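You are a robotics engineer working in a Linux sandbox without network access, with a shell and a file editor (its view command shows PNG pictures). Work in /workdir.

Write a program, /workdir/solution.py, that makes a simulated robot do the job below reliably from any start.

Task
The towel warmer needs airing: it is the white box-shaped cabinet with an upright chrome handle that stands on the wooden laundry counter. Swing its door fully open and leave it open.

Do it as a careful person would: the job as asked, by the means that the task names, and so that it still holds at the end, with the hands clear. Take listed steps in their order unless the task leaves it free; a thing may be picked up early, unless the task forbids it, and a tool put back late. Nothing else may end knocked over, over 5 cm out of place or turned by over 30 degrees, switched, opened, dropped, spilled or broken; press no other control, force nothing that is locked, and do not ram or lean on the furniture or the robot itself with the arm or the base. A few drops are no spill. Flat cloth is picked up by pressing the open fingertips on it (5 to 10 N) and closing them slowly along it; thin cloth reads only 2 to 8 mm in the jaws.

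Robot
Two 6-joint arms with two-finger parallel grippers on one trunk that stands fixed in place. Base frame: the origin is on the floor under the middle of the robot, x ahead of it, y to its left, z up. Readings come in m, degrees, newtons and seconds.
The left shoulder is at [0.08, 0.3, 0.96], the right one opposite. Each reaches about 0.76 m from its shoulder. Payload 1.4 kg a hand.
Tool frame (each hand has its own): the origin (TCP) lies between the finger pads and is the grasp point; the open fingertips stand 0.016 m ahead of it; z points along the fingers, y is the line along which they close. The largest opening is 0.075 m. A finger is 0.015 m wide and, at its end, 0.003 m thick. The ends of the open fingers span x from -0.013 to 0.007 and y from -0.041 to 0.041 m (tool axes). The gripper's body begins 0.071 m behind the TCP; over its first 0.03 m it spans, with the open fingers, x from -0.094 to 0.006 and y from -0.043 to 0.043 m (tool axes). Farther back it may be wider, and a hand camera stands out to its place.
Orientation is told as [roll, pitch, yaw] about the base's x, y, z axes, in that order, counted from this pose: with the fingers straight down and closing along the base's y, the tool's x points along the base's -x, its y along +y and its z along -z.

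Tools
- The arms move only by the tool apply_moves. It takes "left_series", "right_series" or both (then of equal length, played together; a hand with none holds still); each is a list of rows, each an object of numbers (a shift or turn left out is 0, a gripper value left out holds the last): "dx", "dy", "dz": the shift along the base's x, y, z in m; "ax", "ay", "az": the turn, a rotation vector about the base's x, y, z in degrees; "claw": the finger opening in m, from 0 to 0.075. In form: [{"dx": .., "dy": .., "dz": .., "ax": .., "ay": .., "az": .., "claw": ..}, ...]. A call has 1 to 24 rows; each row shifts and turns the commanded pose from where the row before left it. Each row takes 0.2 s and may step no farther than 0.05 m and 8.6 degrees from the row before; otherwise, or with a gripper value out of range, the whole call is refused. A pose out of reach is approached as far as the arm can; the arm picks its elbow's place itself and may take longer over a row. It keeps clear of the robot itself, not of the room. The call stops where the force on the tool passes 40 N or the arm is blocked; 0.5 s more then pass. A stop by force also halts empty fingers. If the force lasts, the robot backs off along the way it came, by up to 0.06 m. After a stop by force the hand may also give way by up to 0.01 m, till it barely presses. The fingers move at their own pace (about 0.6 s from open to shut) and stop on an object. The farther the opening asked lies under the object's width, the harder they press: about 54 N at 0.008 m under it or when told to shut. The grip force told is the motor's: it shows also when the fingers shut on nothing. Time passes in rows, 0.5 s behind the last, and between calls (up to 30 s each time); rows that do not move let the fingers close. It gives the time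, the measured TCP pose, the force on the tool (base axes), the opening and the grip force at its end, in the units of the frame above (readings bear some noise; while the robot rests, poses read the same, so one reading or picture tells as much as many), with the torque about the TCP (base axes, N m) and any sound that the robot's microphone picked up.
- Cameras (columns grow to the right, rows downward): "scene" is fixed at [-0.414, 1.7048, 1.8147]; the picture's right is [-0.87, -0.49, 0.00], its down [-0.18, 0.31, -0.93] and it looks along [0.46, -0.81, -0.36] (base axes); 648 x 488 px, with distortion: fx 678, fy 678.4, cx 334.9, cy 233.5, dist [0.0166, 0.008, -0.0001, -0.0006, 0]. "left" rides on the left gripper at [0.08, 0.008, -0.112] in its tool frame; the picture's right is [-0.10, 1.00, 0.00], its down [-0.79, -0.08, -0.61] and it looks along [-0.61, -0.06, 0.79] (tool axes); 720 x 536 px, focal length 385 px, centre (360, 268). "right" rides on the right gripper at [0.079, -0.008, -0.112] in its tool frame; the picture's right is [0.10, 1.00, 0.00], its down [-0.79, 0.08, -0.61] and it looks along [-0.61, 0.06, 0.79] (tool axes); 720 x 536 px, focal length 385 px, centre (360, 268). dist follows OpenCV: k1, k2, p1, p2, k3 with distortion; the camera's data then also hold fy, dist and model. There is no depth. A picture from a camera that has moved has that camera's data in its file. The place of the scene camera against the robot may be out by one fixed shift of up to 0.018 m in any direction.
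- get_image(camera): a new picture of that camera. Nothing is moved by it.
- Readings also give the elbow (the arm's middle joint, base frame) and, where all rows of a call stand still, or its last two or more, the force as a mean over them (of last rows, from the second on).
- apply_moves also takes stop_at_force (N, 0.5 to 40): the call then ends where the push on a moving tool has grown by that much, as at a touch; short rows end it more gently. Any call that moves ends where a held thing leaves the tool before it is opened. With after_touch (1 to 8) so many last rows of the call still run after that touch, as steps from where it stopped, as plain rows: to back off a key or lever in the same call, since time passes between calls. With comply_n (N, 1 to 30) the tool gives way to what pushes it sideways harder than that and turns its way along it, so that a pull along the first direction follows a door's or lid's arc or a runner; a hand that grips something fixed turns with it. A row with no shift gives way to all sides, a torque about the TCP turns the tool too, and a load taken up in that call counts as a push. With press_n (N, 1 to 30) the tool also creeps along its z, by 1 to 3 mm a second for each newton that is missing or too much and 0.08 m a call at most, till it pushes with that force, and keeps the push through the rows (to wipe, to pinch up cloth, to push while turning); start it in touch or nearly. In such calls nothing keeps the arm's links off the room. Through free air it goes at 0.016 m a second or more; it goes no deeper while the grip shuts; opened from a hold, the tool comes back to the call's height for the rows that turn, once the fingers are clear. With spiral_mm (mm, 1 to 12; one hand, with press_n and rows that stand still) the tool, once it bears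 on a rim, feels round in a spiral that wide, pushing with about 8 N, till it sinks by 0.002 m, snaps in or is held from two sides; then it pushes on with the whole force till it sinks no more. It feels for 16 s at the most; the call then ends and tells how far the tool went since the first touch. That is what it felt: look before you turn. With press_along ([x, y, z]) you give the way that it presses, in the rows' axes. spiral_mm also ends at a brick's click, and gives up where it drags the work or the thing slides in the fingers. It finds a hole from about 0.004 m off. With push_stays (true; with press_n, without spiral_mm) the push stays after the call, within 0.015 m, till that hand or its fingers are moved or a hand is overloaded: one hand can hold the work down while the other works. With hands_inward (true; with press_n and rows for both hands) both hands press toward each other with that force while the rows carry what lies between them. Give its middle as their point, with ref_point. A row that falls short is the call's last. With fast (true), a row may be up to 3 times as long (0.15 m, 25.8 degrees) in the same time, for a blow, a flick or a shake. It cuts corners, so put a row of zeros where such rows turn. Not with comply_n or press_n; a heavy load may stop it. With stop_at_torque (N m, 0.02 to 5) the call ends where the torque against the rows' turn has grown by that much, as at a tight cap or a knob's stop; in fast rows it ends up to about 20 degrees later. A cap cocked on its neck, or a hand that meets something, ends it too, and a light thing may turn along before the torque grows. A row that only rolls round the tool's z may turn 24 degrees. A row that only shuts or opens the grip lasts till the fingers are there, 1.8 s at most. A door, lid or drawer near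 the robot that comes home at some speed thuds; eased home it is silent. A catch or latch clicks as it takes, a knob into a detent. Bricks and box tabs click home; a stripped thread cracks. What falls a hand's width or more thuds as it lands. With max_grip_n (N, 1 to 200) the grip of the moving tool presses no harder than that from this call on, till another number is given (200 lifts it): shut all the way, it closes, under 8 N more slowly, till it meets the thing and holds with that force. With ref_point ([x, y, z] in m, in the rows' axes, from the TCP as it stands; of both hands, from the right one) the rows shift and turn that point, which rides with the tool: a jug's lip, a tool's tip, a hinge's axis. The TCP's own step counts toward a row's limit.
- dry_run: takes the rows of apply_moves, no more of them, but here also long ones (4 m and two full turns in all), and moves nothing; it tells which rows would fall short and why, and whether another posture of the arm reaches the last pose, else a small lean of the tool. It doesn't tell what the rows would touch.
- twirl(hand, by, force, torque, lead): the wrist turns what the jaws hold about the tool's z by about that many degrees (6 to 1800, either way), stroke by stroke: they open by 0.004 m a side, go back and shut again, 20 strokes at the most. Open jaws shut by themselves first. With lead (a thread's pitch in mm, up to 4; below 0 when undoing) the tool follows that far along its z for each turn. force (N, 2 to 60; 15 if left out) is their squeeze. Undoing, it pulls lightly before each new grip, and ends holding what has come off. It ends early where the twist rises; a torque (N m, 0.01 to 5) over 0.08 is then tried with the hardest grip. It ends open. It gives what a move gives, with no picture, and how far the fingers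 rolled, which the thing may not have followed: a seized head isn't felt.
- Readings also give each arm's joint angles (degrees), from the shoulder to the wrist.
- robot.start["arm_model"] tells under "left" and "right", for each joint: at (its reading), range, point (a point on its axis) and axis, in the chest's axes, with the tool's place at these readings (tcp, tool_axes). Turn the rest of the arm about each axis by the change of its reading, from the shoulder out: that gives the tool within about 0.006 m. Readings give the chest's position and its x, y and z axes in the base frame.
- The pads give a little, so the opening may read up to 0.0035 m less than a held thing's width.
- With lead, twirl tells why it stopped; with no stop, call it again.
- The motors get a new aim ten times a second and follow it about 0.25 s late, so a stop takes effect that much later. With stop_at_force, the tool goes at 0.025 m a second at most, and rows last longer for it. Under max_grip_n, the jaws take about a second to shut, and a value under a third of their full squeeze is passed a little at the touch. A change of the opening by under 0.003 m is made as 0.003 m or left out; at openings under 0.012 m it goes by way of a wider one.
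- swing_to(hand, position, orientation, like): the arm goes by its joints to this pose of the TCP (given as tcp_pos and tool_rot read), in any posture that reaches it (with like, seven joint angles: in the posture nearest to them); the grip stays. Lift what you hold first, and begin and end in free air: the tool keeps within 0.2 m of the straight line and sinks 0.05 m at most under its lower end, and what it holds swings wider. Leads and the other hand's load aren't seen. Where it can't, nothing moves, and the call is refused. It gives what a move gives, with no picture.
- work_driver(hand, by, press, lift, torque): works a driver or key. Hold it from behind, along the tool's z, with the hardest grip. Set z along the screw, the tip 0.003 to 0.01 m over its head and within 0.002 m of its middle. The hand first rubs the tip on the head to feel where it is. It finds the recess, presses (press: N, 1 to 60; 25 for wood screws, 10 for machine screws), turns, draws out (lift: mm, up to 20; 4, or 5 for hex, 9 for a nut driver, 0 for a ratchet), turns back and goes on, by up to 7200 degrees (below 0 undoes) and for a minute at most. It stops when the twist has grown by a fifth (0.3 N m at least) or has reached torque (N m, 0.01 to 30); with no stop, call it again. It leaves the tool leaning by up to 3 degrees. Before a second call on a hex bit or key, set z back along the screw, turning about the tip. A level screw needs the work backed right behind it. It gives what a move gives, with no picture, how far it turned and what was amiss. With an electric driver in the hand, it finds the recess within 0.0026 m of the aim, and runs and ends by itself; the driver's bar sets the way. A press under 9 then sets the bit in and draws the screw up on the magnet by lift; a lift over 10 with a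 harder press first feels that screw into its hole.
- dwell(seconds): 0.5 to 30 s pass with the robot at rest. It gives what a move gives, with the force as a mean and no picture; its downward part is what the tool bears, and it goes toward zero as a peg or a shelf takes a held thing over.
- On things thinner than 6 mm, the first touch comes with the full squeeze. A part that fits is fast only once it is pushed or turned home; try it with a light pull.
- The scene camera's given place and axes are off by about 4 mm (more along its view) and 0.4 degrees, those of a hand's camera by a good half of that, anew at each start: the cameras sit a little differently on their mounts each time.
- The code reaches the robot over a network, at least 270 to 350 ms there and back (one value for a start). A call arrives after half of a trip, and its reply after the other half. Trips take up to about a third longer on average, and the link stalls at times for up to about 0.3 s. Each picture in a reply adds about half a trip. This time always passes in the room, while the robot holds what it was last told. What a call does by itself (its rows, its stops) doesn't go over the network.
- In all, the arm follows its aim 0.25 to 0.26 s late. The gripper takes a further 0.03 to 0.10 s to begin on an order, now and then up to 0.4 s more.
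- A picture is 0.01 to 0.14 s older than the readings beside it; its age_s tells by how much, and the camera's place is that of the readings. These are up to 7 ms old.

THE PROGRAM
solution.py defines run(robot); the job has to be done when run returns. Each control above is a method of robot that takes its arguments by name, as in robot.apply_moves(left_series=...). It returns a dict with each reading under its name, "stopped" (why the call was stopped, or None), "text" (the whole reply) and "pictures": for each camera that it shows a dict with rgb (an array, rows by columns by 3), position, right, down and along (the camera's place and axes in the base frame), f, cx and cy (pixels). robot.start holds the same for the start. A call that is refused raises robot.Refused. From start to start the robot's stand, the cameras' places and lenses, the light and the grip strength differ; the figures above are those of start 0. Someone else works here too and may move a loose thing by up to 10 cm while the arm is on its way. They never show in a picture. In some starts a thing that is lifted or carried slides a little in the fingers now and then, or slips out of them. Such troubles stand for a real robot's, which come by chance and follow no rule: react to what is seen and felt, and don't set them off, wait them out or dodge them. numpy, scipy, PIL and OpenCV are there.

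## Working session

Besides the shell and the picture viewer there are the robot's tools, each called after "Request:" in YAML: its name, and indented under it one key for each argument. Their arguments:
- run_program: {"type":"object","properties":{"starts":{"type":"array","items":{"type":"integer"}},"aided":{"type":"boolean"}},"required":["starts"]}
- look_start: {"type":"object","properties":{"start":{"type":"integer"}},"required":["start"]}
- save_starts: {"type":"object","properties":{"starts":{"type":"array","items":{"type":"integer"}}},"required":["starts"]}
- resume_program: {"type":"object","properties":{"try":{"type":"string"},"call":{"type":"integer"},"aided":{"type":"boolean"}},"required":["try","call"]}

Start 0 reads:
t: 0.0
left_tcp_pos: [0.3974, 0.3005, 0.886]
left_tool_rot: [-0.4, -0.2, 0.0]
left_ft_force: [-0.8, 1.2, -0.9]
left_moment: [0.02, 0.0, 0.02]
left_width: 0.0752
left_grasp_force: 0.1
left_joint angles: [-0.3, 26.6, 0.0, 93.2, 60.0, 89.6, -0.3]
left_elbow: [0.198, 0.3012, 1.196]
right_tcp_pos: [0.3074, -0.2996, 0.8846]
right_tool_rot: [0.3, -0.5, 0.2]
right_ft_force: [-0.9, -0.4, -0.2]
right_moment: [-0.02, 0.01, -0.04]
right_width: 0.0752
right_grasp_force: 0.0
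right_joint angles: [0.0, 7.9, 0.0, 118.3, 53.3, 89.7, -0.2]
right_elbow: [0.1161, -0.3, 1.222]
chest position: [0.0002, 0.0, 0.9599]
chest axes: [[1.0, 0.0, 0.0], [0.0, 1.0, 0.0], [0.0, 0.0, 1.0]]
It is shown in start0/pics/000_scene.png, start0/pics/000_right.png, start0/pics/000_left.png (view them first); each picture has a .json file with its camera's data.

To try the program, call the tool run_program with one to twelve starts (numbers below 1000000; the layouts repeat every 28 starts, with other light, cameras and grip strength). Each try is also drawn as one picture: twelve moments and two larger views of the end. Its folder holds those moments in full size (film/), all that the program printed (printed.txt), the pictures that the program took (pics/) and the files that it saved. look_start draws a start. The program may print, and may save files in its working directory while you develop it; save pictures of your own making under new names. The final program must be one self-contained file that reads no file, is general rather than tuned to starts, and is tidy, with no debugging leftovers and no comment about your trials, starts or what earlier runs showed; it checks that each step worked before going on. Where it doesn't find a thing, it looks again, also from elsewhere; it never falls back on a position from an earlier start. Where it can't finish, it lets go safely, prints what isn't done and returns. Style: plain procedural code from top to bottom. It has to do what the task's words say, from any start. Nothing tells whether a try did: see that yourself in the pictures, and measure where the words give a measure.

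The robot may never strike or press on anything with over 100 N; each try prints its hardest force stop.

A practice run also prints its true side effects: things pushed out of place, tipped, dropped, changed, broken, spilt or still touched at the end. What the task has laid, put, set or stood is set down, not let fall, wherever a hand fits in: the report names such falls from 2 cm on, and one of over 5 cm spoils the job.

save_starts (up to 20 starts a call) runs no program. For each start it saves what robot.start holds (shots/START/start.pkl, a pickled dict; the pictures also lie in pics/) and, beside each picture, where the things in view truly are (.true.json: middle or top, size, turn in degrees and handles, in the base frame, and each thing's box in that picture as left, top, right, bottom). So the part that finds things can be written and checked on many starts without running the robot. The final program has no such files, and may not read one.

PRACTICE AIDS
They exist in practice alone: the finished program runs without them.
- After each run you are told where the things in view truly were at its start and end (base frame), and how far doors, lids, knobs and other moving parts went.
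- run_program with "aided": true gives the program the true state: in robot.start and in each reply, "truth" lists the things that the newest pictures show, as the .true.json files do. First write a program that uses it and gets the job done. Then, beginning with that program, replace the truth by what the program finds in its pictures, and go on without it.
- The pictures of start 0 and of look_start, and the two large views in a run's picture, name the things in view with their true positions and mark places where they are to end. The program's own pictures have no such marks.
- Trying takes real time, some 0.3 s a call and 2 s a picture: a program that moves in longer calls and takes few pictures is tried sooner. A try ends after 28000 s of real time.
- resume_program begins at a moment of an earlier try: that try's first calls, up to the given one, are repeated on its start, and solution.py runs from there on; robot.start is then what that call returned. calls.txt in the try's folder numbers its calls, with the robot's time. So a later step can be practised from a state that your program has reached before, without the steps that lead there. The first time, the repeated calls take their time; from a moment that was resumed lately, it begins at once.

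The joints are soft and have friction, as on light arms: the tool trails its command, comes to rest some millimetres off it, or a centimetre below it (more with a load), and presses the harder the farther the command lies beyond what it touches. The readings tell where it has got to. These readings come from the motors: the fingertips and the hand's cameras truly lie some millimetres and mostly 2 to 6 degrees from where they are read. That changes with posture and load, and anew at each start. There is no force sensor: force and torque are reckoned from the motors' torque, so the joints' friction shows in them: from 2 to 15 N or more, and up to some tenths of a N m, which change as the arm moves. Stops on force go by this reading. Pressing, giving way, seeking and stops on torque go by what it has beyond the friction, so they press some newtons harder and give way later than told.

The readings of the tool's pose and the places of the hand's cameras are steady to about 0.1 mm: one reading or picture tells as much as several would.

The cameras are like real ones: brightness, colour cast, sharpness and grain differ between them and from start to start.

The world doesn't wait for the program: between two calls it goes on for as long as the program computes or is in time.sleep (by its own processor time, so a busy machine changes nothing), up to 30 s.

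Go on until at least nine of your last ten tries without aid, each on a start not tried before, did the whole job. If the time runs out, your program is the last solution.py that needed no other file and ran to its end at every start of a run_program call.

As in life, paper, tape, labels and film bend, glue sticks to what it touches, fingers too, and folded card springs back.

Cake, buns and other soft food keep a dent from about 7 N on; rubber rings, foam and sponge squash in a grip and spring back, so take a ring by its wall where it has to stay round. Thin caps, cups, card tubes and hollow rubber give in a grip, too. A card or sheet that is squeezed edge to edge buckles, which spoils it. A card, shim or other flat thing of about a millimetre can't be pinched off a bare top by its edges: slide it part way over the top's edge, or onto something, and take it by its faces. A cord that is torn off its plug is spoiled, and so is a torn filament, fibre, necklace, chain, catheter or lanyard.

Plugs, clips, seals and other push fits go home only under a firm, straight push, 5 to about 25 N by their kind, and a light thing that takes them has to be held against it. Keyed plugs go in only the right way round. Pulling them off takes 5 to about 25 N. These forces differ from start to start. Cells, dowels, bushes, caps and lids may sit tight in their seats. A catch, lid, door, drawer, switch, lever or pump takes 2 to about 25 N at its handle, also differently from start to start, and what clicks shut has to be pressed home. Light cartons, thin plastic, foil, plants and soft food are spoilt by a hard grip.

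```bash
cd /workdir; ls -laR . | head -50; cat start0/pics/*.json
```

```text
.:
total 16
drwxr-xr-x  4 agent agent 4096 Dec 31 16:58 .
drwxr-xr-x 22 root  root  4096 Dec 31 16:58 ..
drwxr-xr-x  2 agent agent 4096 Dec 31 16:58 pics
drwxr-xr-x  3 agent agent 4096 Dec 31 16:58 start0

./pics:
total 8
drwxr-xr-x 2 agent agent 4096 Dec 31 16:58 .
drwxr-xr-x 4 agent agent 4096 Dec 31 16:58 ..

./start0:
total 12
drwxr-xr-x 3 agent agent 4096 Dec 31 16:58 .
drwxr-xr-x 4 agent agent 4096 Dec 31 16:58 ..
drwxr-xr-x 2 agent agent 4096 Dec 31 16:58 pics

./start0/pics:
total 1448
drwxr-xr-x 2 agent agent   4096 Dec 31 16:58 .
drwxr-xr-x 3 agent agent   4096 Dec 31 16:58 ..
-rw-r--r-- 1 agent agent    200 Jan  1  1970 000_left.json
-rw-r--r-- 1 agent agent 459108 Jan  1  1970 000_left.png
-rw-r--r-- 1 agent agent    197 Jan  1  1970 000_right.json
-rw-r--r-- 1 agent agent 506999 Jan  1  1970 000_right.png
-rw-r--r-- 1 agent agent    277 Jan  1  1970 000_scene.json
-rw-r--r-- 1 agent agent 490076 Jan  1  1970 000_scene.png
{"position": [0.3172, 0.3086, 0.9976], "right": [0.0986, 0.9951, -0.0071], "down": [0.7848, -0.0733, 0.6154], "along": [0.6119, -0.0663, -0.7882], "f": 384.9, "cx": 360.0, "cy": 268.0, "age_s": 0.117}{"position": [0.227, -0.3082, 0.9965], "right": [-0.0992, 0.995, 0.0042], "down": [0.7816, 0.0754, 0.6193], "along": [0.6158, 0.0647, -0.7852], "f": 384.9, "cx": 360.0, "cy": 268.0, "age_s": 0.123}{"position": [-0.414, 1.7048, 1.8147], "right": [-0.8701, -0.4929, 0.0], "down": [-0.1752, 0.3093, -0.9347], "along": [0.4607, -0.8133, -0.3554], "f": 678.0, "cx": 334.9, "cy": 233.5, "fy": 678.4, "dist": [0.0166, 0.008, -0.0001, -0.0006, 0], "model": "radial", "age_s": 0.104}
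```

View /workdir/start0/pics/000_scene.png

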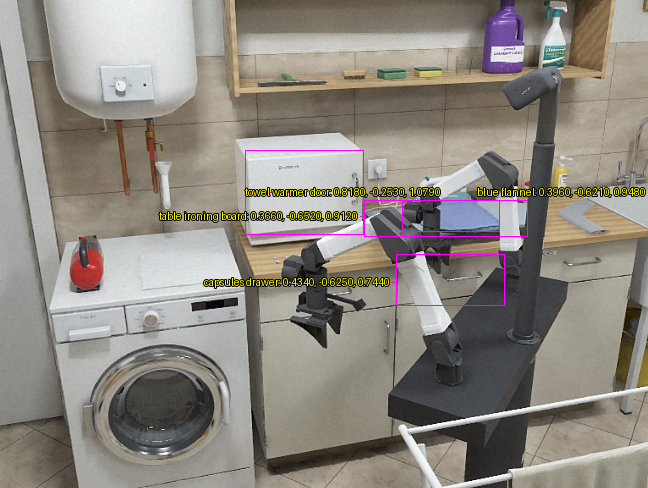

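View /workdir/start0/pics/000_left.png

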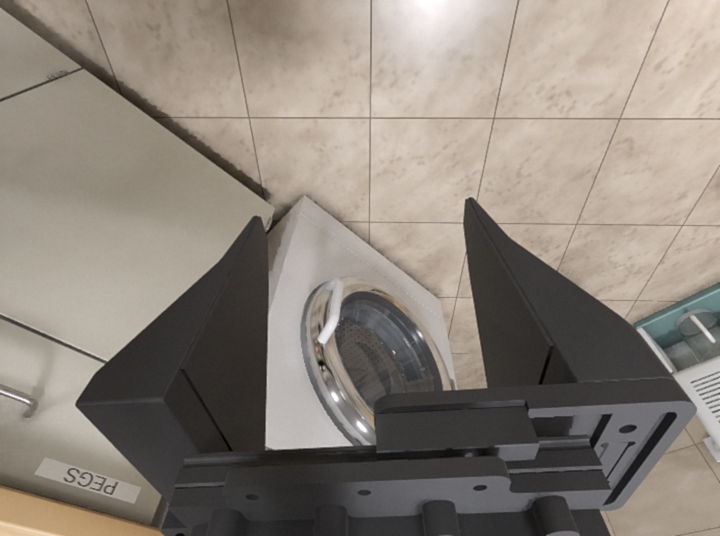

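View /workdir/start0/pics/000_right.png

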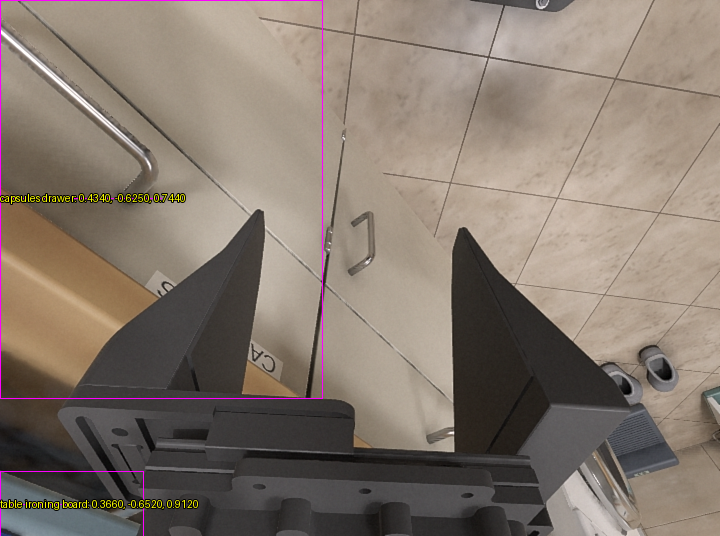

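Request:
save_starts:
  starts: [0,1,2,3,4,5,6,7,8,9,10,11,12,13,14,15,16,17,18,19]

```text
shots/0: start.pkl, pics/000_scene.true.json, pics/000_right.true.json, pics/000_left.true.json
shots/1: start.pkl, pics/000_scene.true.json, pics/000_right.true.json, pics/000_left.true.json
shots/2: start.pkl, pics/000_scene.true.json, pics/000_right.true.json, pics/000_left.true.json
shots/3: start.pkl, pics/000_scene.true.json, pics/000_right.true.json, pics/000_left.true.json
shots/4: start.pkl, pics/000_scene.true.json, pics/000_right.true.json, pics/000_left.true.json
shots/5: start.pkl, pics/000_scene.true.json, pics/000_right.true.json, pics/000_left.true.json
shots/6: start.pkl, pics/000_scene.true.json, pics/000_right.true.json, pics/000_left.true.json
shots/7: start.pkl, pics/000_scene.true.json, pics/000_right.true.json, pics/000_left.true.json
shots/8: start.pkl, pics/000_scene.true.json, pics/000_right.true.json, pics/000_left.true.json
shots/9: start.pkl, pics/000_scene.true.json, pics/000_right.true.json, pics/000_left.true.json
shots/10: start.pkl, pics/000_scene.true.json, pics/000_right.true.json, pics/000_left.true.json
shots/11: start.pkl, pics/000_scene.true.json, pics/000_right.true.json, pics/000_left.true.json
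shots/12: start.pkl, pics/000_scene.true.json, pics/000_right.true.json, pics/000_left.true.json
shots/13: start.pkl, pics/000_scene.true.json, pics/000_right.true.json, pics/000_left.true.json
shots/14: start.pkl, pics/000_scene.true.json, pics/000_right.true.json, pics/000_left.true.json
shots/15: start.pkl, pics/000_scene.true.json, pics/000_right.true.json, pics/000_left.true.json
shots/16: start.pkl, pics/000_scene.true.json, pics/000_right.true.json, pics/000_left.true.json
shots/17: start.pkl, pics/000_scene.true.json, pics/000_right.true.json, pics/000_left.true.json
shots/18: start.pkl, pics/000_scene.true.json, pics/000_right.true.json, pics/000_left.true.json
shots/19: start.pkl, pics/000_scene.true.json, pics/000_right.true.json, pics/000_left.true.json
```

```bash
cd /workdir; ls -R shots | head -40; cat shots/0/pics/*scene*.true.json; nproc; free -g; python3 -c "import cv2, scipy, numpy, sys; print(cv2.__version__, scipy.__version__, numpy.__version__, sys.version)"; pip list 2>/dev/null
```

```text
shots:
0
1
10
11
12
13
14
15
16
17
18
19
2
3
4
5
6
7
8
9

shots/0:
pics
start.pkl

shots/0/pics:
000_left.json
000_left.png
000_left.true.json
000_right.json
000_right.png
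000_right.true.json
000_scene.json
000_scene.png
000_scene.true.json

shots/1:
pics
start.pkl
{"time_s": 0.0, "things": [{"name": "towel warmer door", "centre": [0.818, -0.253, 1.079], "handles": [[0.656, -0.338, 1.08]], "moves": "turns", "axis": [0.0, 0.0, -1.0], "pivot": [0.955, -0.095, 1.05], "now": 0.0, "shut_open": [0.0, 110.0], "box": [245, 150, 363, 234]}, {"name": "blue flannel", "centre": [0.396, -0.621, 0.948], "corners": [[0.401, -0.41, 0.949], [0.185, -0.622, 0.949], [0.394, -0.843, 0.948], [0.609, -0.631, 0.95]], "top_z": 0.951, "own_corners": [[0.394, -0.843, 0.948], [0.609, -0.631, 0.95], [0.401, -0.41, 0.949], [0.185, -0.622, 0.949]], "lies_open": 1.0, "box": [402, 200, 499, 231]}, {"name": "table ironing board", "centre": [0.366, -0.652, 0.912], "size": [0.704, 0.3, 0.068], "yaw": -135.0, "tilt": 0, "foot_top_z": [0.877, 0.946], "box": [364, 200, 527, 236]}, {"name": "capsules drawer", "centre": [0.434, -0.625, 0.744], "handles": [[0.284, -0.474, 0.773]], "moves": "slides", "axis": [-0.71, 0.71, 0.0], "now": 0.0, "shut_open": [0.0, 0.37], "box": [396, 254, 504, 305]}]}2
               total        used        free      shared  buff/cache   available
Mem:               3           0           3           0           0           3
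Swap:              0           0           0
4.12.0 1.16.1 2.3.5 3.13.15 (main, Aug  5 2026, 12:25:43) [GCC 15.3.0]
```

Request:
save_starts:
  starts: [20,21,22,23,24,25,26,27,28,29,30,31,32,33,34,35,36,37,38,39]

```text
shots/20: start.pkl, pics/000_scene.true.json, pics/000_right.true.json, pics/000_left.true.json
shots/21: start.pkl, pics/000_scene.true.json, pics/000_right.true.json, pics/000_left.true.json
shots/22: start.pkl, pics/000_scene.true.json, pics/000_right.true.json, pics/000_left.true.json
shots/23: start.pkl, pics/000_scene.true.json, pics/000_right.true.json, pics/000_left.true.json
shots/24: start.pkl, pics/000_scene.true.json, pics/000_right.true.json, pics/000_left.true.json
shots/25: start.pkl, pics/000_scene.true.json, pics/000_right.true.json, pics/000_left.true.json
shots/26: start.pkl, pics/000_scene.true.json, pics/000_right.true.json, pics/000_left.true.json
shots/27: start.pkl, pics/000_scene.true.json, pics/000_right.true.json, pics/000_left.true.json
shots/28: start.pkl, pics/000_scene.true.json, pics/000_right.true.json, pics/000_left.true.json
shots/29: start.pkl, pics/000_scene.true.json, pics/000_right.true.json, pics/000_left.true.json
shots/30: start.pkl, pics/000_scene.true.json, pics/000_right.true.json, pics/000_left.true.json
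shots/31: start.pkl, pics/000_scene.true.json, pics/000_right.true.json, pics/000_left.true.json
shots/32: start.pkl, pics/000_scene.true.json, pics/000_right.true.json, pics/000_left.true.json
shots/33: start.pkl, pics/000_scene.true.json, pics/000_right.true.json, pics/000_left.true.json
shots/34: start.pkl, pics/000_scene.true.json, pics/000_right.true.json, pics/000_left.true.json
shots/35: start.pkl, pics/000_scene.true.json, pics/000_right.true.json, pics/000_left.true.json
shots/36: start.pkl, pics/000_scene.true.json, pics/000_right.true.json, pics/000_left.true.json
shots/37: start.pkl, pics/000_scene.true.json, pics/000_right.true.json, pics/000_left.true.json
shots/38: start.pkl, pics/000_scene.true.json, pics/000_right.true.json, pics/000_left.true.json
shots/39: start.pkl, pics/000_scene.true.json, pics/000_right.true.json, pics/000_left.true.json
```

```bash
cd /workdir; cat > show.py <<'E'
import json,pickle,glob,numpy as np
np.set_printoptions(precision=3,suppress=True,linewidth=200)
s=pickle.load(open('shots/0/start.pkl','rb'))
for k,v in s.items():
    if k!='pictures': print(k,repr(v))
print({k:(v if k!='rgb' else v.shape) for k,v in s['pictures']['scene'].items()})
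for i in range(40):
    s=pickle.load(open(f'shots/{i}/start.pkl','rb'))
    t=json.load(open(f'shots/{i}/pics/000_scene.true.json'))
    d=[x for x in t['things'] if 'warmer' in x['name']]
    p=s['pictures']['scene']
    print(i,[ (x['handles'],x['pivot'],x['axis'][2],x['shut_open'],x['now'],x['box']) for x in d],p['position'],p['f'],p['rgb'].shape, s['chest position'] if 'chest position' in s else None, [x['name'] for x in t['things']])
E
python3 show.py
```

```text
stopped None
text 't: 0.0\nleft_tcp_pos: [0.3974, 0.3005, 0.886]\nleft_tool_rot: [-0.4, -0.2, 0.0]\nleft_ft_force: [-0.8, 1.2, -0.9]\nleft_moment: [0.02, 0.0, 0.02]\nleft_width: 0.0752\nleft_grasp_force: 0.1\nleft_joint angles: [-0.3, 26.6, 0.0, 93.2, 60.0, 89.6, -0.3]\nleft_elbow: [0.198, 0.3012, 1.196]\nright_tcp_pos: [0.3074, -0.2996, 0.8846]\nright_tool_rot: [0.3, -0.5, 0.2]\nright_ft_force: [-0.9, -0.4, -0.2]\nright_moment: [-0.02, 0.01, -0.04]\nright_width: 0.0752\nright_grasp_force: 0.0\nright_joint angles: [0.0, 7.9, 0.0, 118.3, 53.3, 89.7, -0.2]\nright_elbow: [0.1161, -0.3, 1.222]\nchest position: [0.0002, 0.0, 0.9599]\nchest axes: [[1.0, 0.0, 0.0], [0.0, 1.0, 0.0], [0.0, 0.0, 1.0]]'
t 0.0
left_tcp_pos [0.3974, 0.3005, 0.886]
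left_tool_rot [-0.4, -0.2, 0.0]
left_ft_force [-0.8, 1.2, -0.9]
left_moment [0.02, 0.0, 0.02]
left_width 0.0752
left_grasp_force 0.1
left_joint angles [-0.3, 26.6, 0.0, 93.2, 60.0, 89.6, -0.3]
left_elbow [0.198, 0.3012, 1.196]
right_tcp_pos [0.3074, -0.2996, 0.8846]
right_tool_rot [0.3, -0.5, 0.2]
right_ft_force [-0.9, -0.4, -0.2]
right_moment [-0.02, 0.01, -0.04]
right_width 0.0752
right_grasp_force 0.0
right_joint angles [0.0, 7.9, 0.0, 118.3, 53.3, 89.7, -0.2]
right_elbow [0.1161, -0.3, 1.222]
chest position [0.0002, 0.0, 0.9599]
chest axes [[1.0, 0.0, 0.0], [0.0, 1.0, 0.0], [0.0, 0.0, 1.0]]
arm_model {'left': {'at': [-0.26, 26.6, 0.0, 93.16, 60.04, 89.57, -0.27], 'range': [[-148.0, 173.0], [-88.0, 118.0], [0.0, 0.0], [2.0, 175.0], [-88.0, 88.0], [2.0, 178.0], [-118.0, 118.0]], 'point': [[0.06, 0.3, -0.0409], [0.08, 0.3001, 0.0], [0.08, 0.3001, 0.0], [0.1982, 0.3006, 0.2361], [0.4407, 0.3017, 0.1665], [0.4804, 0.3019, 0.0927], [0.4411, 0.3015, 0.0572]], 'axis': [[0.0, 0.0, -1.0], [-0.0045, 1.0, 0.0], [0.0, 0.0, 0.0], [-0.0045, 1.0, 0.0], [-0.0045, 1.0, 0.0], [1.0, 0.0045, 0.0035], [-0.0036, 0.0075, 1.0]], 'slides': [False, False, False, False, False, False, False], 'tcp': [0.3975, 0.3005, -0.0739], 'tool_axes': [[-1.0, 0.0002, -0.0036], [0.0002, 1.0, -0.0075], [0.0036, -0.0075, -1.0]]}, 'right': {'at': [-0.05, 7.86, 0.0, 118.35, 53.3, 89.71, -0.21], 'range': [[-148.0, 173.0], [-88.0, 118.0], [0.0, 0.0], [2.0, 175.0], [-88.0, 88.0], [2.0, 178.0], [-118.0, 118.0]], 'point': [[0.06, -0.3, -0.0409], [0.08, -0.3, 0.0], [0.08, -0.3, 0.0], [0.1161, -0.3, 0.2615], [0.3492, -0.3002, 0.1652], [0.3894, -0.3003, 0.0916], [0.3502, -0.3001, 0.0559]], 'axis': [[0.0, 0.0, 1.0], [0.0008, 1.0, 0.0], [0.0, 0.0, 0.0], [0.0008, 1.0, 0.0], [0.0008, 1.0, 0.0], [-1.0, 0.0008, -0.0086], [0.0087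, 0.0051, -1.0]], 'slides': [False, False, False, False, False, False, False], 'tcp': [0.3073, -0.2995, -0.0754], 'tool_axes': [[-1.0, -0.0028, -0.0087], [-0.0028, 1.0, 0.005], [0.0087, 0.0051, -1.0]]}}
{'position': array([-0.414,  1.705,  1.815]), 'right': array([-0.87 , -0.493,  0.   ]), 'down': array([-0.175,  0.309, -0.935]), 'along': array([ 0.461, -0.813, -0.355]), 'f': 678.0, 'cx': 334.9, 'cy': 233.5, 'fy': 678.4, 'dist': array([ 0.017,  0.008, -0.   , -0.001,  0.   ]), 'model': 'radial', 'age_s': 0.104, 'rgb': (488, 648, 3)}
0 [([[0.656, -0.338, 1.08]], [0.955, -0.095, 1.05], -1.0, [0.0, 110.0], 0.0, [245, 150, 363, 234])] [-0.414  1.705  1.815] 678.0 (488, 648, 3) [0.0002, 0.0, 0.9599] ['towel warmer door', 'blue flannel', 'table ironing board', 'capsules drawer']
1 [([[0.585, -0.338, 1.08]], [0.885, -0.095, 1.05], -1.0, [0.0, 110.0], 0.0, [31, 153, 283, 371]), ([[0.643, -0.354, 0.914]], [0.643, -0.36, 0.914], -1.0, [-7.0, 7.0], -7.0, [244, 320, 252, 334])] [0.55  0.787 1.315] 678.0 (488, 648, 3) [-0.0, -0.0001, 0.9599] ['towel warmer door', 'towel warmer switch', 'bath salt crystal', 'bath salt crystal', 'bath salt crystal', 'pegs drawer', 'bath salt crystal', 'bath salt crystal', 'blue flannel', 'bath salt crystal', 'table ironing board', 'capsules drawer']
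2 [([[0.585, -0.267, 1.08]], [0.885, -0.025, 1.05], -1.0, [0.0, 110.0], 0.0, [103, 143, 347, 340])] [0.347 0.844 1.42 ] 678.0 (488, 648, 3) [-0.0001, 0.0002, 0.96] ['towel warmer door', 'blue flannel', 'table ironing board', 'capsules drawer', 'iron heat dial', 'iron']
3 [([[0.656, -0.338, 1.08]], [0.955, -0.095, 1.05], -1.0, [0.0, 110.0], 0.0, [150, 167, 391, 345]), ([[0.714, -0.354, 0.914]], [0.713, -0.36, 0.914], -1.0, [-7.0, 7.0], -7.0, [353, 326, 361, 339])] [0.296 0.754 1.338] 678.0 (488, 648, 3) [-0.0001, 0.0001, 0.96] ['towel warmer door', 'blue flannel', 'table ironing board', 'capsules drawer', 'towel warmer switch']
4 [([[0.585, -0.338, 1.08]], [0.885, -0.095, 1.05], -1.0, [0.0, 110.0], 0.0, [189, 78, 381, 224]), ([[0.643, -0.354, 0.914]], [0.643, -0.36, 0.914], -1.0, [-7.0, 7.0], -7.0, [350, 206, 356, 216])] [0.097 0.997 1.552] 678.0 (488, 648, 3) [-0.0001, -0.0, 0.9602] ['towel warmer door', 'towel warmer switch', 'pegs drawer', 'bath salt crystal', 'blue flannel', 'table ironing board', 'capsules drawer']
5 [([[0.585, -0.267, 1.08]], [0.885, -0.025, 1.05], -1.0, [0.0, 110.0], 0.0, [37, 119, 293, 353])] [0.526 0.825 1.466] 678.0 (488, 648, 3) [-0.0001, -0.0, 0.9599] ['towel warmer door', 'blue flannel', 'table ironing board', 'capsules drawer', 'iron heat dial', 'iron']
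6 [([[0.656, -0.338, 1.08]], [0.955, -0.095, 1.05], -1.0, [0.0, 110.0], 0.0, [213, 137, 357, 247]), ([[0.714, -0.354, 0.914]], [0.713, -0.36, 0.914], -1.0, [-7.0, 7.0], -7.0, [334, 237, 339, 243])] [0.066 1.462 1.455] 678.0 (488, 648, 3) [0.0003, 0.0001, 0.9598] ['towel warmer door', 'blue flannel', 'table ironing board', 'capsules drawer', 'towel warmer switch']
7 [([[0.585, -0.338, 1.08]], [0.885, -0.095, 1.05], -1.0, [0.0, 110.0], 0.0, [189, 85, 381, 229]), ([[0.643, -0.354, 0.914]], [0.643, -0.36, 0.914], -1.0, [-7.0, 7.0], -7.0, [349, 212, 356, 222])] [0.097 1.004 1.536] 678.0 (488, 648, 3) [-0.0001, -0.0, 0.96] ['towel warmer door', 'towel warmer switch', 'pegs drawer', 'bath salt crystal', 'blue flannel', 'table ironing board', 'capsules drawer']
8 [([[0.621, -0.303, 1.08]], [0.92, -0.06, 1.05], -1.0, [0.0, 110.0], 0.0, [-9, 102, 222, 399]), ([[0.679, -0.319, 0.914]], [0.678, -0.325, 0.914], -1.0, [-7.0, 7.0], -7.0, [183, 285, 190, 301])] [0.85  0.7   1.425] 678.0 (488, 648, 3) [-0.0002, -0.0001, 0.96] ['towel warmer door', 'blue flannel', 'table ironing board', 'capsules drawer', 'towel warmer switch']
9 [([[0.585, -0.338, 1.08]], [0.885, -0.095, 1.05], -1.0, [0.0, 110.0], 0.0, [97, 191, 243, 379]), ([[0.643, -0.354, 0.914]], [0.643, -0.36, 0.914], -1.0, [-7.0, 7.0], -7.0, [210, 331, 215, 342])] [1.083 0.998 1.326] 678.0 (488, 648, 3) [0.0, -0.0002, 0.9602] ['towel warmer door', 'towel warmer switch', 'bath salt crystal', 'bath salt crystal', 'pegs drawer', 'bath salt crystal', 'blue flannel', 'table ironing board', 'capsules drawer']
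10 [([[0.621, -0.232, 1.08]], [0.92, 0.011, 1.05], -1.0, [0.0, 110.0], 0.0, [-9, 143, 241, 405])] [0.809 0.83  1.339] 678.0 (488, 648, 3) [0.0001, 0.0001, 0.96] ['towel warmer door', 'blue flannel', 'table ironing board', 'capsules drawer', 'iron heat dial', 'iron']
11 [([[0.585, -0.338, 1.08]], [0.885, -0.095, 1.05], -1.0, [0.0, 110.0], 0.0, [-9, 155, 201, 433]), ([[0.643, -0.354, 0.914]], [0.643, -0.36, 0.914], -1.0, [-7.0, 7.0], -7.0, [158, 338, 166, 355])] [0.897 0.695 1.313] 678.0 (488, 648, 3) [0.0002, 0.0001, 0.96] ['towel warmer door', 'towel warmer switch', 'bath salt crystal', 'bath salt crystal', 'bath salt crystal', 'pegs drawer', 'bath salt crystal', 'bath salt crystal', 'blue flannel', 'bath salt crystal', 'table ironing board', 'capsules drawer']
12 [([[0.621, -0.232, 1.08]], [0.92, 0.011, 1.05], -1.0, [0.0, 110.0], 0.0, [15, 116, 271, 364])] [0.648 0.859 1.442] 678.0 (488, 648, 3) [0.0001, 0.0002, 0.96] ['towel warmer door', 'blue flannel', 'table ironing board', 'capsules drawer', 'iron heat dial', 'iron']
13 [([[0.585, -0.338, 1.08]], [0.885, -0.095, 1.05], -1.0, [0.0, 110.0], 0.0, [-9, 139, 215, 415]), ([[0.643, -0.354, 0.914]], [0.643, -0.36, 0.914], -1.0, [-7.0, 7.0], -7.0, [174, 320, 182, 335])] [0.848 0.71  1.342] 678.0 (488, 648, 3) [0.0001, 0.0, 0.96] ['towel warmer door', 'towel warmer switch', 'bath salt crystal', 'bath salt crystal', 'bath salt crystal', 'pegs drawer', 'bath salt crystal', 'bath salt crystal', 'blue flannel', 'bath salt crystal', 'table ironing board', 'capsules drawer']
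14 [([[0.621, -0.232, 1.08]], [0.92, 0.011, 1.05], -1.0, [0.0, 110.0], 0.0, [-9, 115, 176, 427])] [0.926 0.748 1.424] 678.0 (488, 648, 3) [0.0001, -0.0, 0.96] ['towel warmer door', 'blue flannel', 'table ironing board', 'capsules drawer', 'iron heat dial', 'iron']
15 [([[0.621, -0.232, 1.08]], [0.92, 0.011, 1.05], -1.0, [0.0, 110.0], 0.0, [117, 122, 360, 322])] [0.361 0.839 1.55 ] 678.0 (488, 648, 3) [0.0001, 0.0001, 0.9599] ['towel warmer door', 'blue flannel', 'table ironing board', 'capsules drawer', 'iron heat dial', 'iron']
16 [([[0.585, -0.267, 1.08]], [0.885, -0.025, 1.05], -1.0, [0.0, 110.0], 0.0, [32, 110, 288, 351])] [0.543 0.816 1.487] 678.0 (488, 648, 3) [0.0002, -0.0002, 0.96] ['towel warmer door', 'blue flannel', 'table ironing board', 'capsules drawer', 'iron heat dial', 'iron']
17 [([[0.621, -0.303, 1.08]], [0.92, -0.06, 1.05], -1.0, [0.0, 110.0], 0.0, [213, 90, 408, 227])] [-0.011  0.966  1.506] 678.0 (488, 648, 3) [-0.0, 0.0, 0.96] ['towel warmer door', 'blue flannel', 'table ironing board', 'capsules drawer']
18 [([[0.585, -0.267, 1.08]], [0.885, -0.025, 1.05], -1.0, [0.0, 110.0], 0.0, [37, 150, 287, 381])] [0.638 0.84  1.325] 678.0 (488, 648, 3) [-0.0001, 0.0001, 0.96] ['towel warmer door', 'blue flannel', 'table ironing board', 'capsules drawer', 'iron heat dial', 'iron']
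19 [([[0.621, -0.303, 1.08]], [0.92, -0.06, 1.05], -1.0, [0.0, 110.0], 0.0, [166, 94, 357, 249]), ([[0.679, -0.319, 0.914]], [0.678, -0.325, 0.914], -1.0, [-7.0, 7.0], -7.0, [329, 223, 335, 234])] [0.261 1.077 1.496] 678.0 (488, 648, 3) [-0.0, 0.0, 0.96] ['towel warmer door', 'blue flannel', 'table ironing board', 'capsules drawer', 'towel warmer switch']
20 [([[0.585, -0.267, 1.08]], [0.885, -0.025, 1.05], -1.0, [0.0, 110.0], 0.0, [-7, 126, 254, 372])] [0.629 0.827 1.406] 678.0 (488, 648, 3) [-0.0001, -0.0, 0.9599] ['towel warmer door', 'blue flannel', 'table ironing board', 'capsules drawer', 'iron heat dial', 'iron']
21 [([[0.621, -0.303, 1.08]], [0.92, -0.06, 1.05], -1.0, [0.0, 110.0], 0.0, [88, 147, 346, 356]), ([[0.679, -0.319, 0.914]], [0.678, -0.325, 0.914], -1.0, [-7.0, 7.0], -7.0, [308, 315, 316, 328])] [0.407 0.776 1.368] 678.0 (488, 648, 3) [0.0, 0.0, 0.9599] ['towel warmer door', 'blue flannel', 'table ironing board', 'capsules drawer', 'towel warmer switch']
22 [([[0.621, -0.232, 1.08]], [0.92, 0.011, 1.05], -1.0, [0.0, 110.0], 0.0, [-7, 123, 247, 390])] [0.776 0.83  1.403] 678.0 (488, 648, 3) [-0.0, -0.0002, 0.96] ['towel warmer door', 'blue flannel', 'table ironing board', 'capsules drawer', 'iron heat dial', 'iron']
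23 [([[0.55, -0.303, 1.08]], [0.849, -0.06, 1.05], -1.0, [0.0, 110.0], 0.0, [-8, 94, 248, 362]), ([[0.608, -0.319, 0.914]], [0.607, -0.325, 0.914], -1.0, [-7.0, 7.0], -7.0, [212, 266, 220, 280])] [0.6   0.757 1.496] 678.0 (488, 648, 3) [-0.0002, 0.0001, 0.9597] ['towel warmer door', 'blue flannel', 'table ironing board', 'capsules drawer', 'iron heat dial', 'towel warmer switch', 'iron']
24 [([[0.621, -0.232, 1.08]], [0.92, 0.011, 1.05], -1.0, [0.0, 110.0], 0.0, [58, 106, 310, 337])] [0.53  0.847 1.528] 678.0 (488, 648, 3) [0.0, -0.0, 0.9598] ['towel warmer door', 'blue flannel', 'table ironing board', 'capsules drawer', 'iron heat dial', 'iron']
25 [([[0.621, -0.303, 1.08]], [0.92, -0.06, 1.05], -1.0, [0.0, 110.0], 0.0, [-9, 180, 228, 437]), ([[0.679, -0.319, 0.914]], [0.678, -0.325, 0.914], -1.0, [-7.0, 7.0], -7.0, [185, 360, 193, 376])] [0.817 0.761 1.276] 678.0 (488, 648, 3) [-0.0001, 0.0001, 0.9599] ['towel warmer door', 'blue flannel', 'table ironing board', 'capsules drawer', 'towel warmer switch']
26 [([[0.621, -0.232, 1.08]], [0.92, 0.011, 1.05], -1.0, [0.0, 110.0], 0.0, [-5, 85, 218, 380])] [0.893 0.724 1.538] 631.6 (488, 648, 3) [-0.0001, -0.0, 0.96] ['towel warmer door', 'blue flannel', 'table ironing board', 'capsules drawer', 'iron heat dial', 'iron']
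27 [([[0.621, -0.303, 1.08]], [0.92, -0.06, 1.05], -1.0, [0.0, 110.0], 0.0, [185, 85, 377, 234]), ([[0.679, -0.319, 0.914]], [0.678, -0.325, 0.914], -1.0, [-7.0, 7.0], -7.0, [348, 214, 353, 225])] [0.173 1.055 1.49 ] 678.0 (488, 648, 3) [-0.0002, 0.0, 0.96] ['towel warmer door', 'blue flannel', 'table ironing board', 'capsules drawer', 'towel warmer switch']
28 [([[0.656, -0.338, 1.08]], [0.955, -0.095, 1.05], -1.0, [0.0, 110.0], 0.0, [81, 193, 325, 391]), ([[0.714, -0.354, 0.914]], [0.713, -0.36, 0.914], -1.0, [-7.0, 7.0], -7.0, [288, 358, 295, 371])] [0.501 0.808 1.264] 678.0 (488, 648, 3) [-0.0, 0.0001, 0.96] ['towel warmer door', 'blue flannel', 'table ironing board', 'capsules drawer', 'towel warmer switch']
29 [([[0.585, -0.338, 1.08]], [0.885, -0.095, 1.05], -1.0, [0.0, 110.0], 0.0, [-3, 208, 240, 444]), ([[0.643, -0.354, 0.914]], [0.643, -0.36, 0.914], -1.0, [-7.0, 7.0], -7.0, [197, 384, 205, 399])] [0.76  0.771 1.235] 678.0 (488, 648, 3) [0.0001, 0.0002, 0.96] ['towel warmer door', 'towel warmer switch', 'bath salt crystal', 'bath salt crystal', 'bath salt crystal', 'pegs drawer', 'bath salt crystal', 'blue flannel', 'bath salt crystal', 'table ironing board', 'capsules drawer']
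30 [([[0.585, -0.267, 1.08]], [0.885, -0.025, 1.05], -1.0, [0.0, 110.0], 0.0, [156, 146, 337, 311])] [0.361 1.123 1.685] 678.0 (488, 648, 3) [0.0002, 0.0001, 0.9599] ['towel warmer door', 'blue flannel', 'table ironing board', 'capsules drawer', 'iron heat dial', 'iron']
31 [([[0.656, -0.338, 1.08]], [0.955, -0.095, 1.05], -1.0, [0.0, 110.0], 0.0, [200, 94, 388, 231]), ([[0.714, -0.354, 0.914]], [0.713, -0.36, 0.914], -1.0, [-7.0, 7.0], -7.0, [358, 219, 364, 227])] [0.09 1.03 1.46] 678.0 (488, 648, 3) [0.0001, -0.0001, 0.9601] ['towel warmer door', 'blue flannel', 'table ironing board', 'capsules drawer', 'towel warmer switch']
32 [([[0.585, -0.338, 1.08]], [0.885, -0.095, 1.05], -1.0, [0.0, 110.0], 0.0, [9, 141, 199, 374]), ([[0.643, -0.354, 0.914]], [0.643, -0.36, 0.914], -1.0, [-7.0, 7.0], -7.0, [162, 301, 168, 315])] [1.    0.652 1.246] 578.4 (488, 648, 3) [0.0001, 0.0, 0.96] ['towel warmer door', 'towel warmer switch', 'bath salt crystal', 'bath salt crystal', 'bath salt crystal', 'pegs drawer', 'bath salt crystal', 'bath salt crystal', 'blue flannel', 'bath salt crystal', 'table ironing board', 'capsules drawer']
33 [([[0.585, -0.267, 1.08]], [0.885, -0.025, 1.05], -1.0, [0.0, 110.0], 0.0, [9, 125, 265, 368])] [0.608 0.831 1.411] 678.0 (488, 648, 3) [0.0002, 0.0, 0.9601] ['towel warmer door', 'blue flannel', 'table ironing board', 'capsules drawer', 'iron heat dial', 'iron']
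34 [([[0.656, -0.338, 1.08]], [0.955, -0.095, 1.05], -1.0, [0.0, 110.0], 0.0, [223, 128, 372, 233])] [-0.235  1.283  1.599] 678.0 (488, 648, 3) [0.0001, 0.0, 0.9599] ['towel warmer door', 'blue flannel', 'table ironing board', 'capsules drawer']
35 [([[0.585, -0.338, 1.08]], [0.885, -0.095, 1.05], -1.0, [0.0, 110.0], 0.0, [-8, 113, 228, 392]), ([[0.643, -0.354, 0.914]], [0.643, -0.36, 0.914], -1.0, [-7.0, 7.0], -7.0, [189, 289, 197, 305])] [0.774 0.705 1.433] 678.0 (488, 648, 3) [0.0002, 0.0, 0.9601] ['towel warmer door', 'towel warmer switch', 'bath salt crystal', 'bath salt crystal', 'bath salt crystal', 'pegs drawer', 'bath salt crystal', 'bath salt crystal', 'blue flannel', 'bath salt crystal', 'table ironing board', 'capsules drawer']
36 [([[0.621, -0.303, 1.08]], [0.92, -0.06, 1.05], -1.0, [0.0, 110.0], 0.0, [181, 79, 373, 222]), ([[0.679, -0.319, 0.914]], [0.678, -0.325, 0.914], -1.0, [-7.0, 7.0], -7.0, [343, 204, 349, 214])] [0.301 0.757 1.35 ] 492.9 (488, 648, 3) [-0.0001, -0.0001, 0.9599] ['towel warmer door', 'blue flannel', 'table ironing board', 'capsules drawer', 'towel warmer switch']
37 [([[0.585, -0.338, 1.08]], [0.885, -0.095, 1.05], -1.0, [0.0, 110.0], 0.0, [57, 208, 302, 411]), ([[0.643, -0.354, 0.914]], [0.643, -0.36, 0.914], -1.0, [-7.0, 7.0], -7.0, [264, 374, 272, 388])] [0.49  0.806 1.241] 678.0 (488, 648, 3) [0.0, -0.0001, 0.9601] ['towel warmer door', 'towel warmer switch', 'bath salt crystal', 'bath salt crystal', 'bath salt crystal', 'pegs drawer', 'bath salt crystal', 'bath salt crystal', 'blue flannel', 'bath salt crystal', 'table ironing board', 'capsules drawer']
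38 [([[0.621, -0.232, 1.08]], [0.92, 0.011, 1.05], -1.0, [0.0, 110.0], 0.0, [56, 114, 310, 338])] [0.517 0.866 1.48 ] 678.0 (488, 648, 3) [0.0001, -0.0, 0.96] ['towel warmer door', 'blue flannel', 'table ironing board', 'capsules drawer', 'iron heat dial', 'iron']
39 [([[0.585, -0.338, 1.08]], [0.885, -0.095, 1.05], -1.0, [0.0, 110.0], 0.0, [39, 183, 291, 393]), ([[0.643, -0.354, 0.914]], [0.643, -0.36, 0.914], -1.0, [-7.0, 7.0], -7.0, [251, 352, 259, 366])] [0.51  0.802 1.27 ] 678.0 (488, 648, 3) [0.0001, -0.0, 0.96] ['towel warmer door', 'towel warmer switch', 'bath salt crystal', 'bath salt crystal', 'bath salt crystal', 'pegs drawer', 'bath salt crystal', 'bath salt crystal', 'bath salt crystal', 'blue flannel', 'table ironing board', 'capsules drawer']
```

```bash
cd /workdir; mkdir -p view; cat > mont.py <<'E'
import cv2,numpy as np,sys
def mont(files,out,cols=3,scale=1.0,labels=None):
    ims=[]
    for i,f in enumerate(files):
        im=cv2.imread(f) if isinstance(f,str) else f.copy()
        im=cv2.resize(im,None,fx=scale,fy=scale,interpolation=cv2.INTER_AREA if scale<1 else cv2.INTER_CUBIC)
        if labels: cv2.putText(im,str(labels[i]),(5,20),0,0.7,(0,0,255),2)
        ims.append(im)
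    h=max(i.shape[0] for i in ims);w=max(i.shape[1] for i in ims)
    rows=(len(ims)+cols-1)//cols
    M=np.zeros((rows*h,cols*w,3),np.uint8)
    for i,im in enumerate(ims):
        M[i//cols*h:i//cols*h+im.shape[0],i%cols*w:i%cols*w+im.shape[1]]=im
    cv2.imwrite(out,M)
if __name__=='__main__':
    for k in range(4):
        r=range(k*12,min(40,k*12+12))
        mont([f'shots/{i}/pics/000_scene.png' for i in r],f'view/m{k}.png',4,0.75,list(r))
E
python3 mont.py
```

```text
(no output)
```

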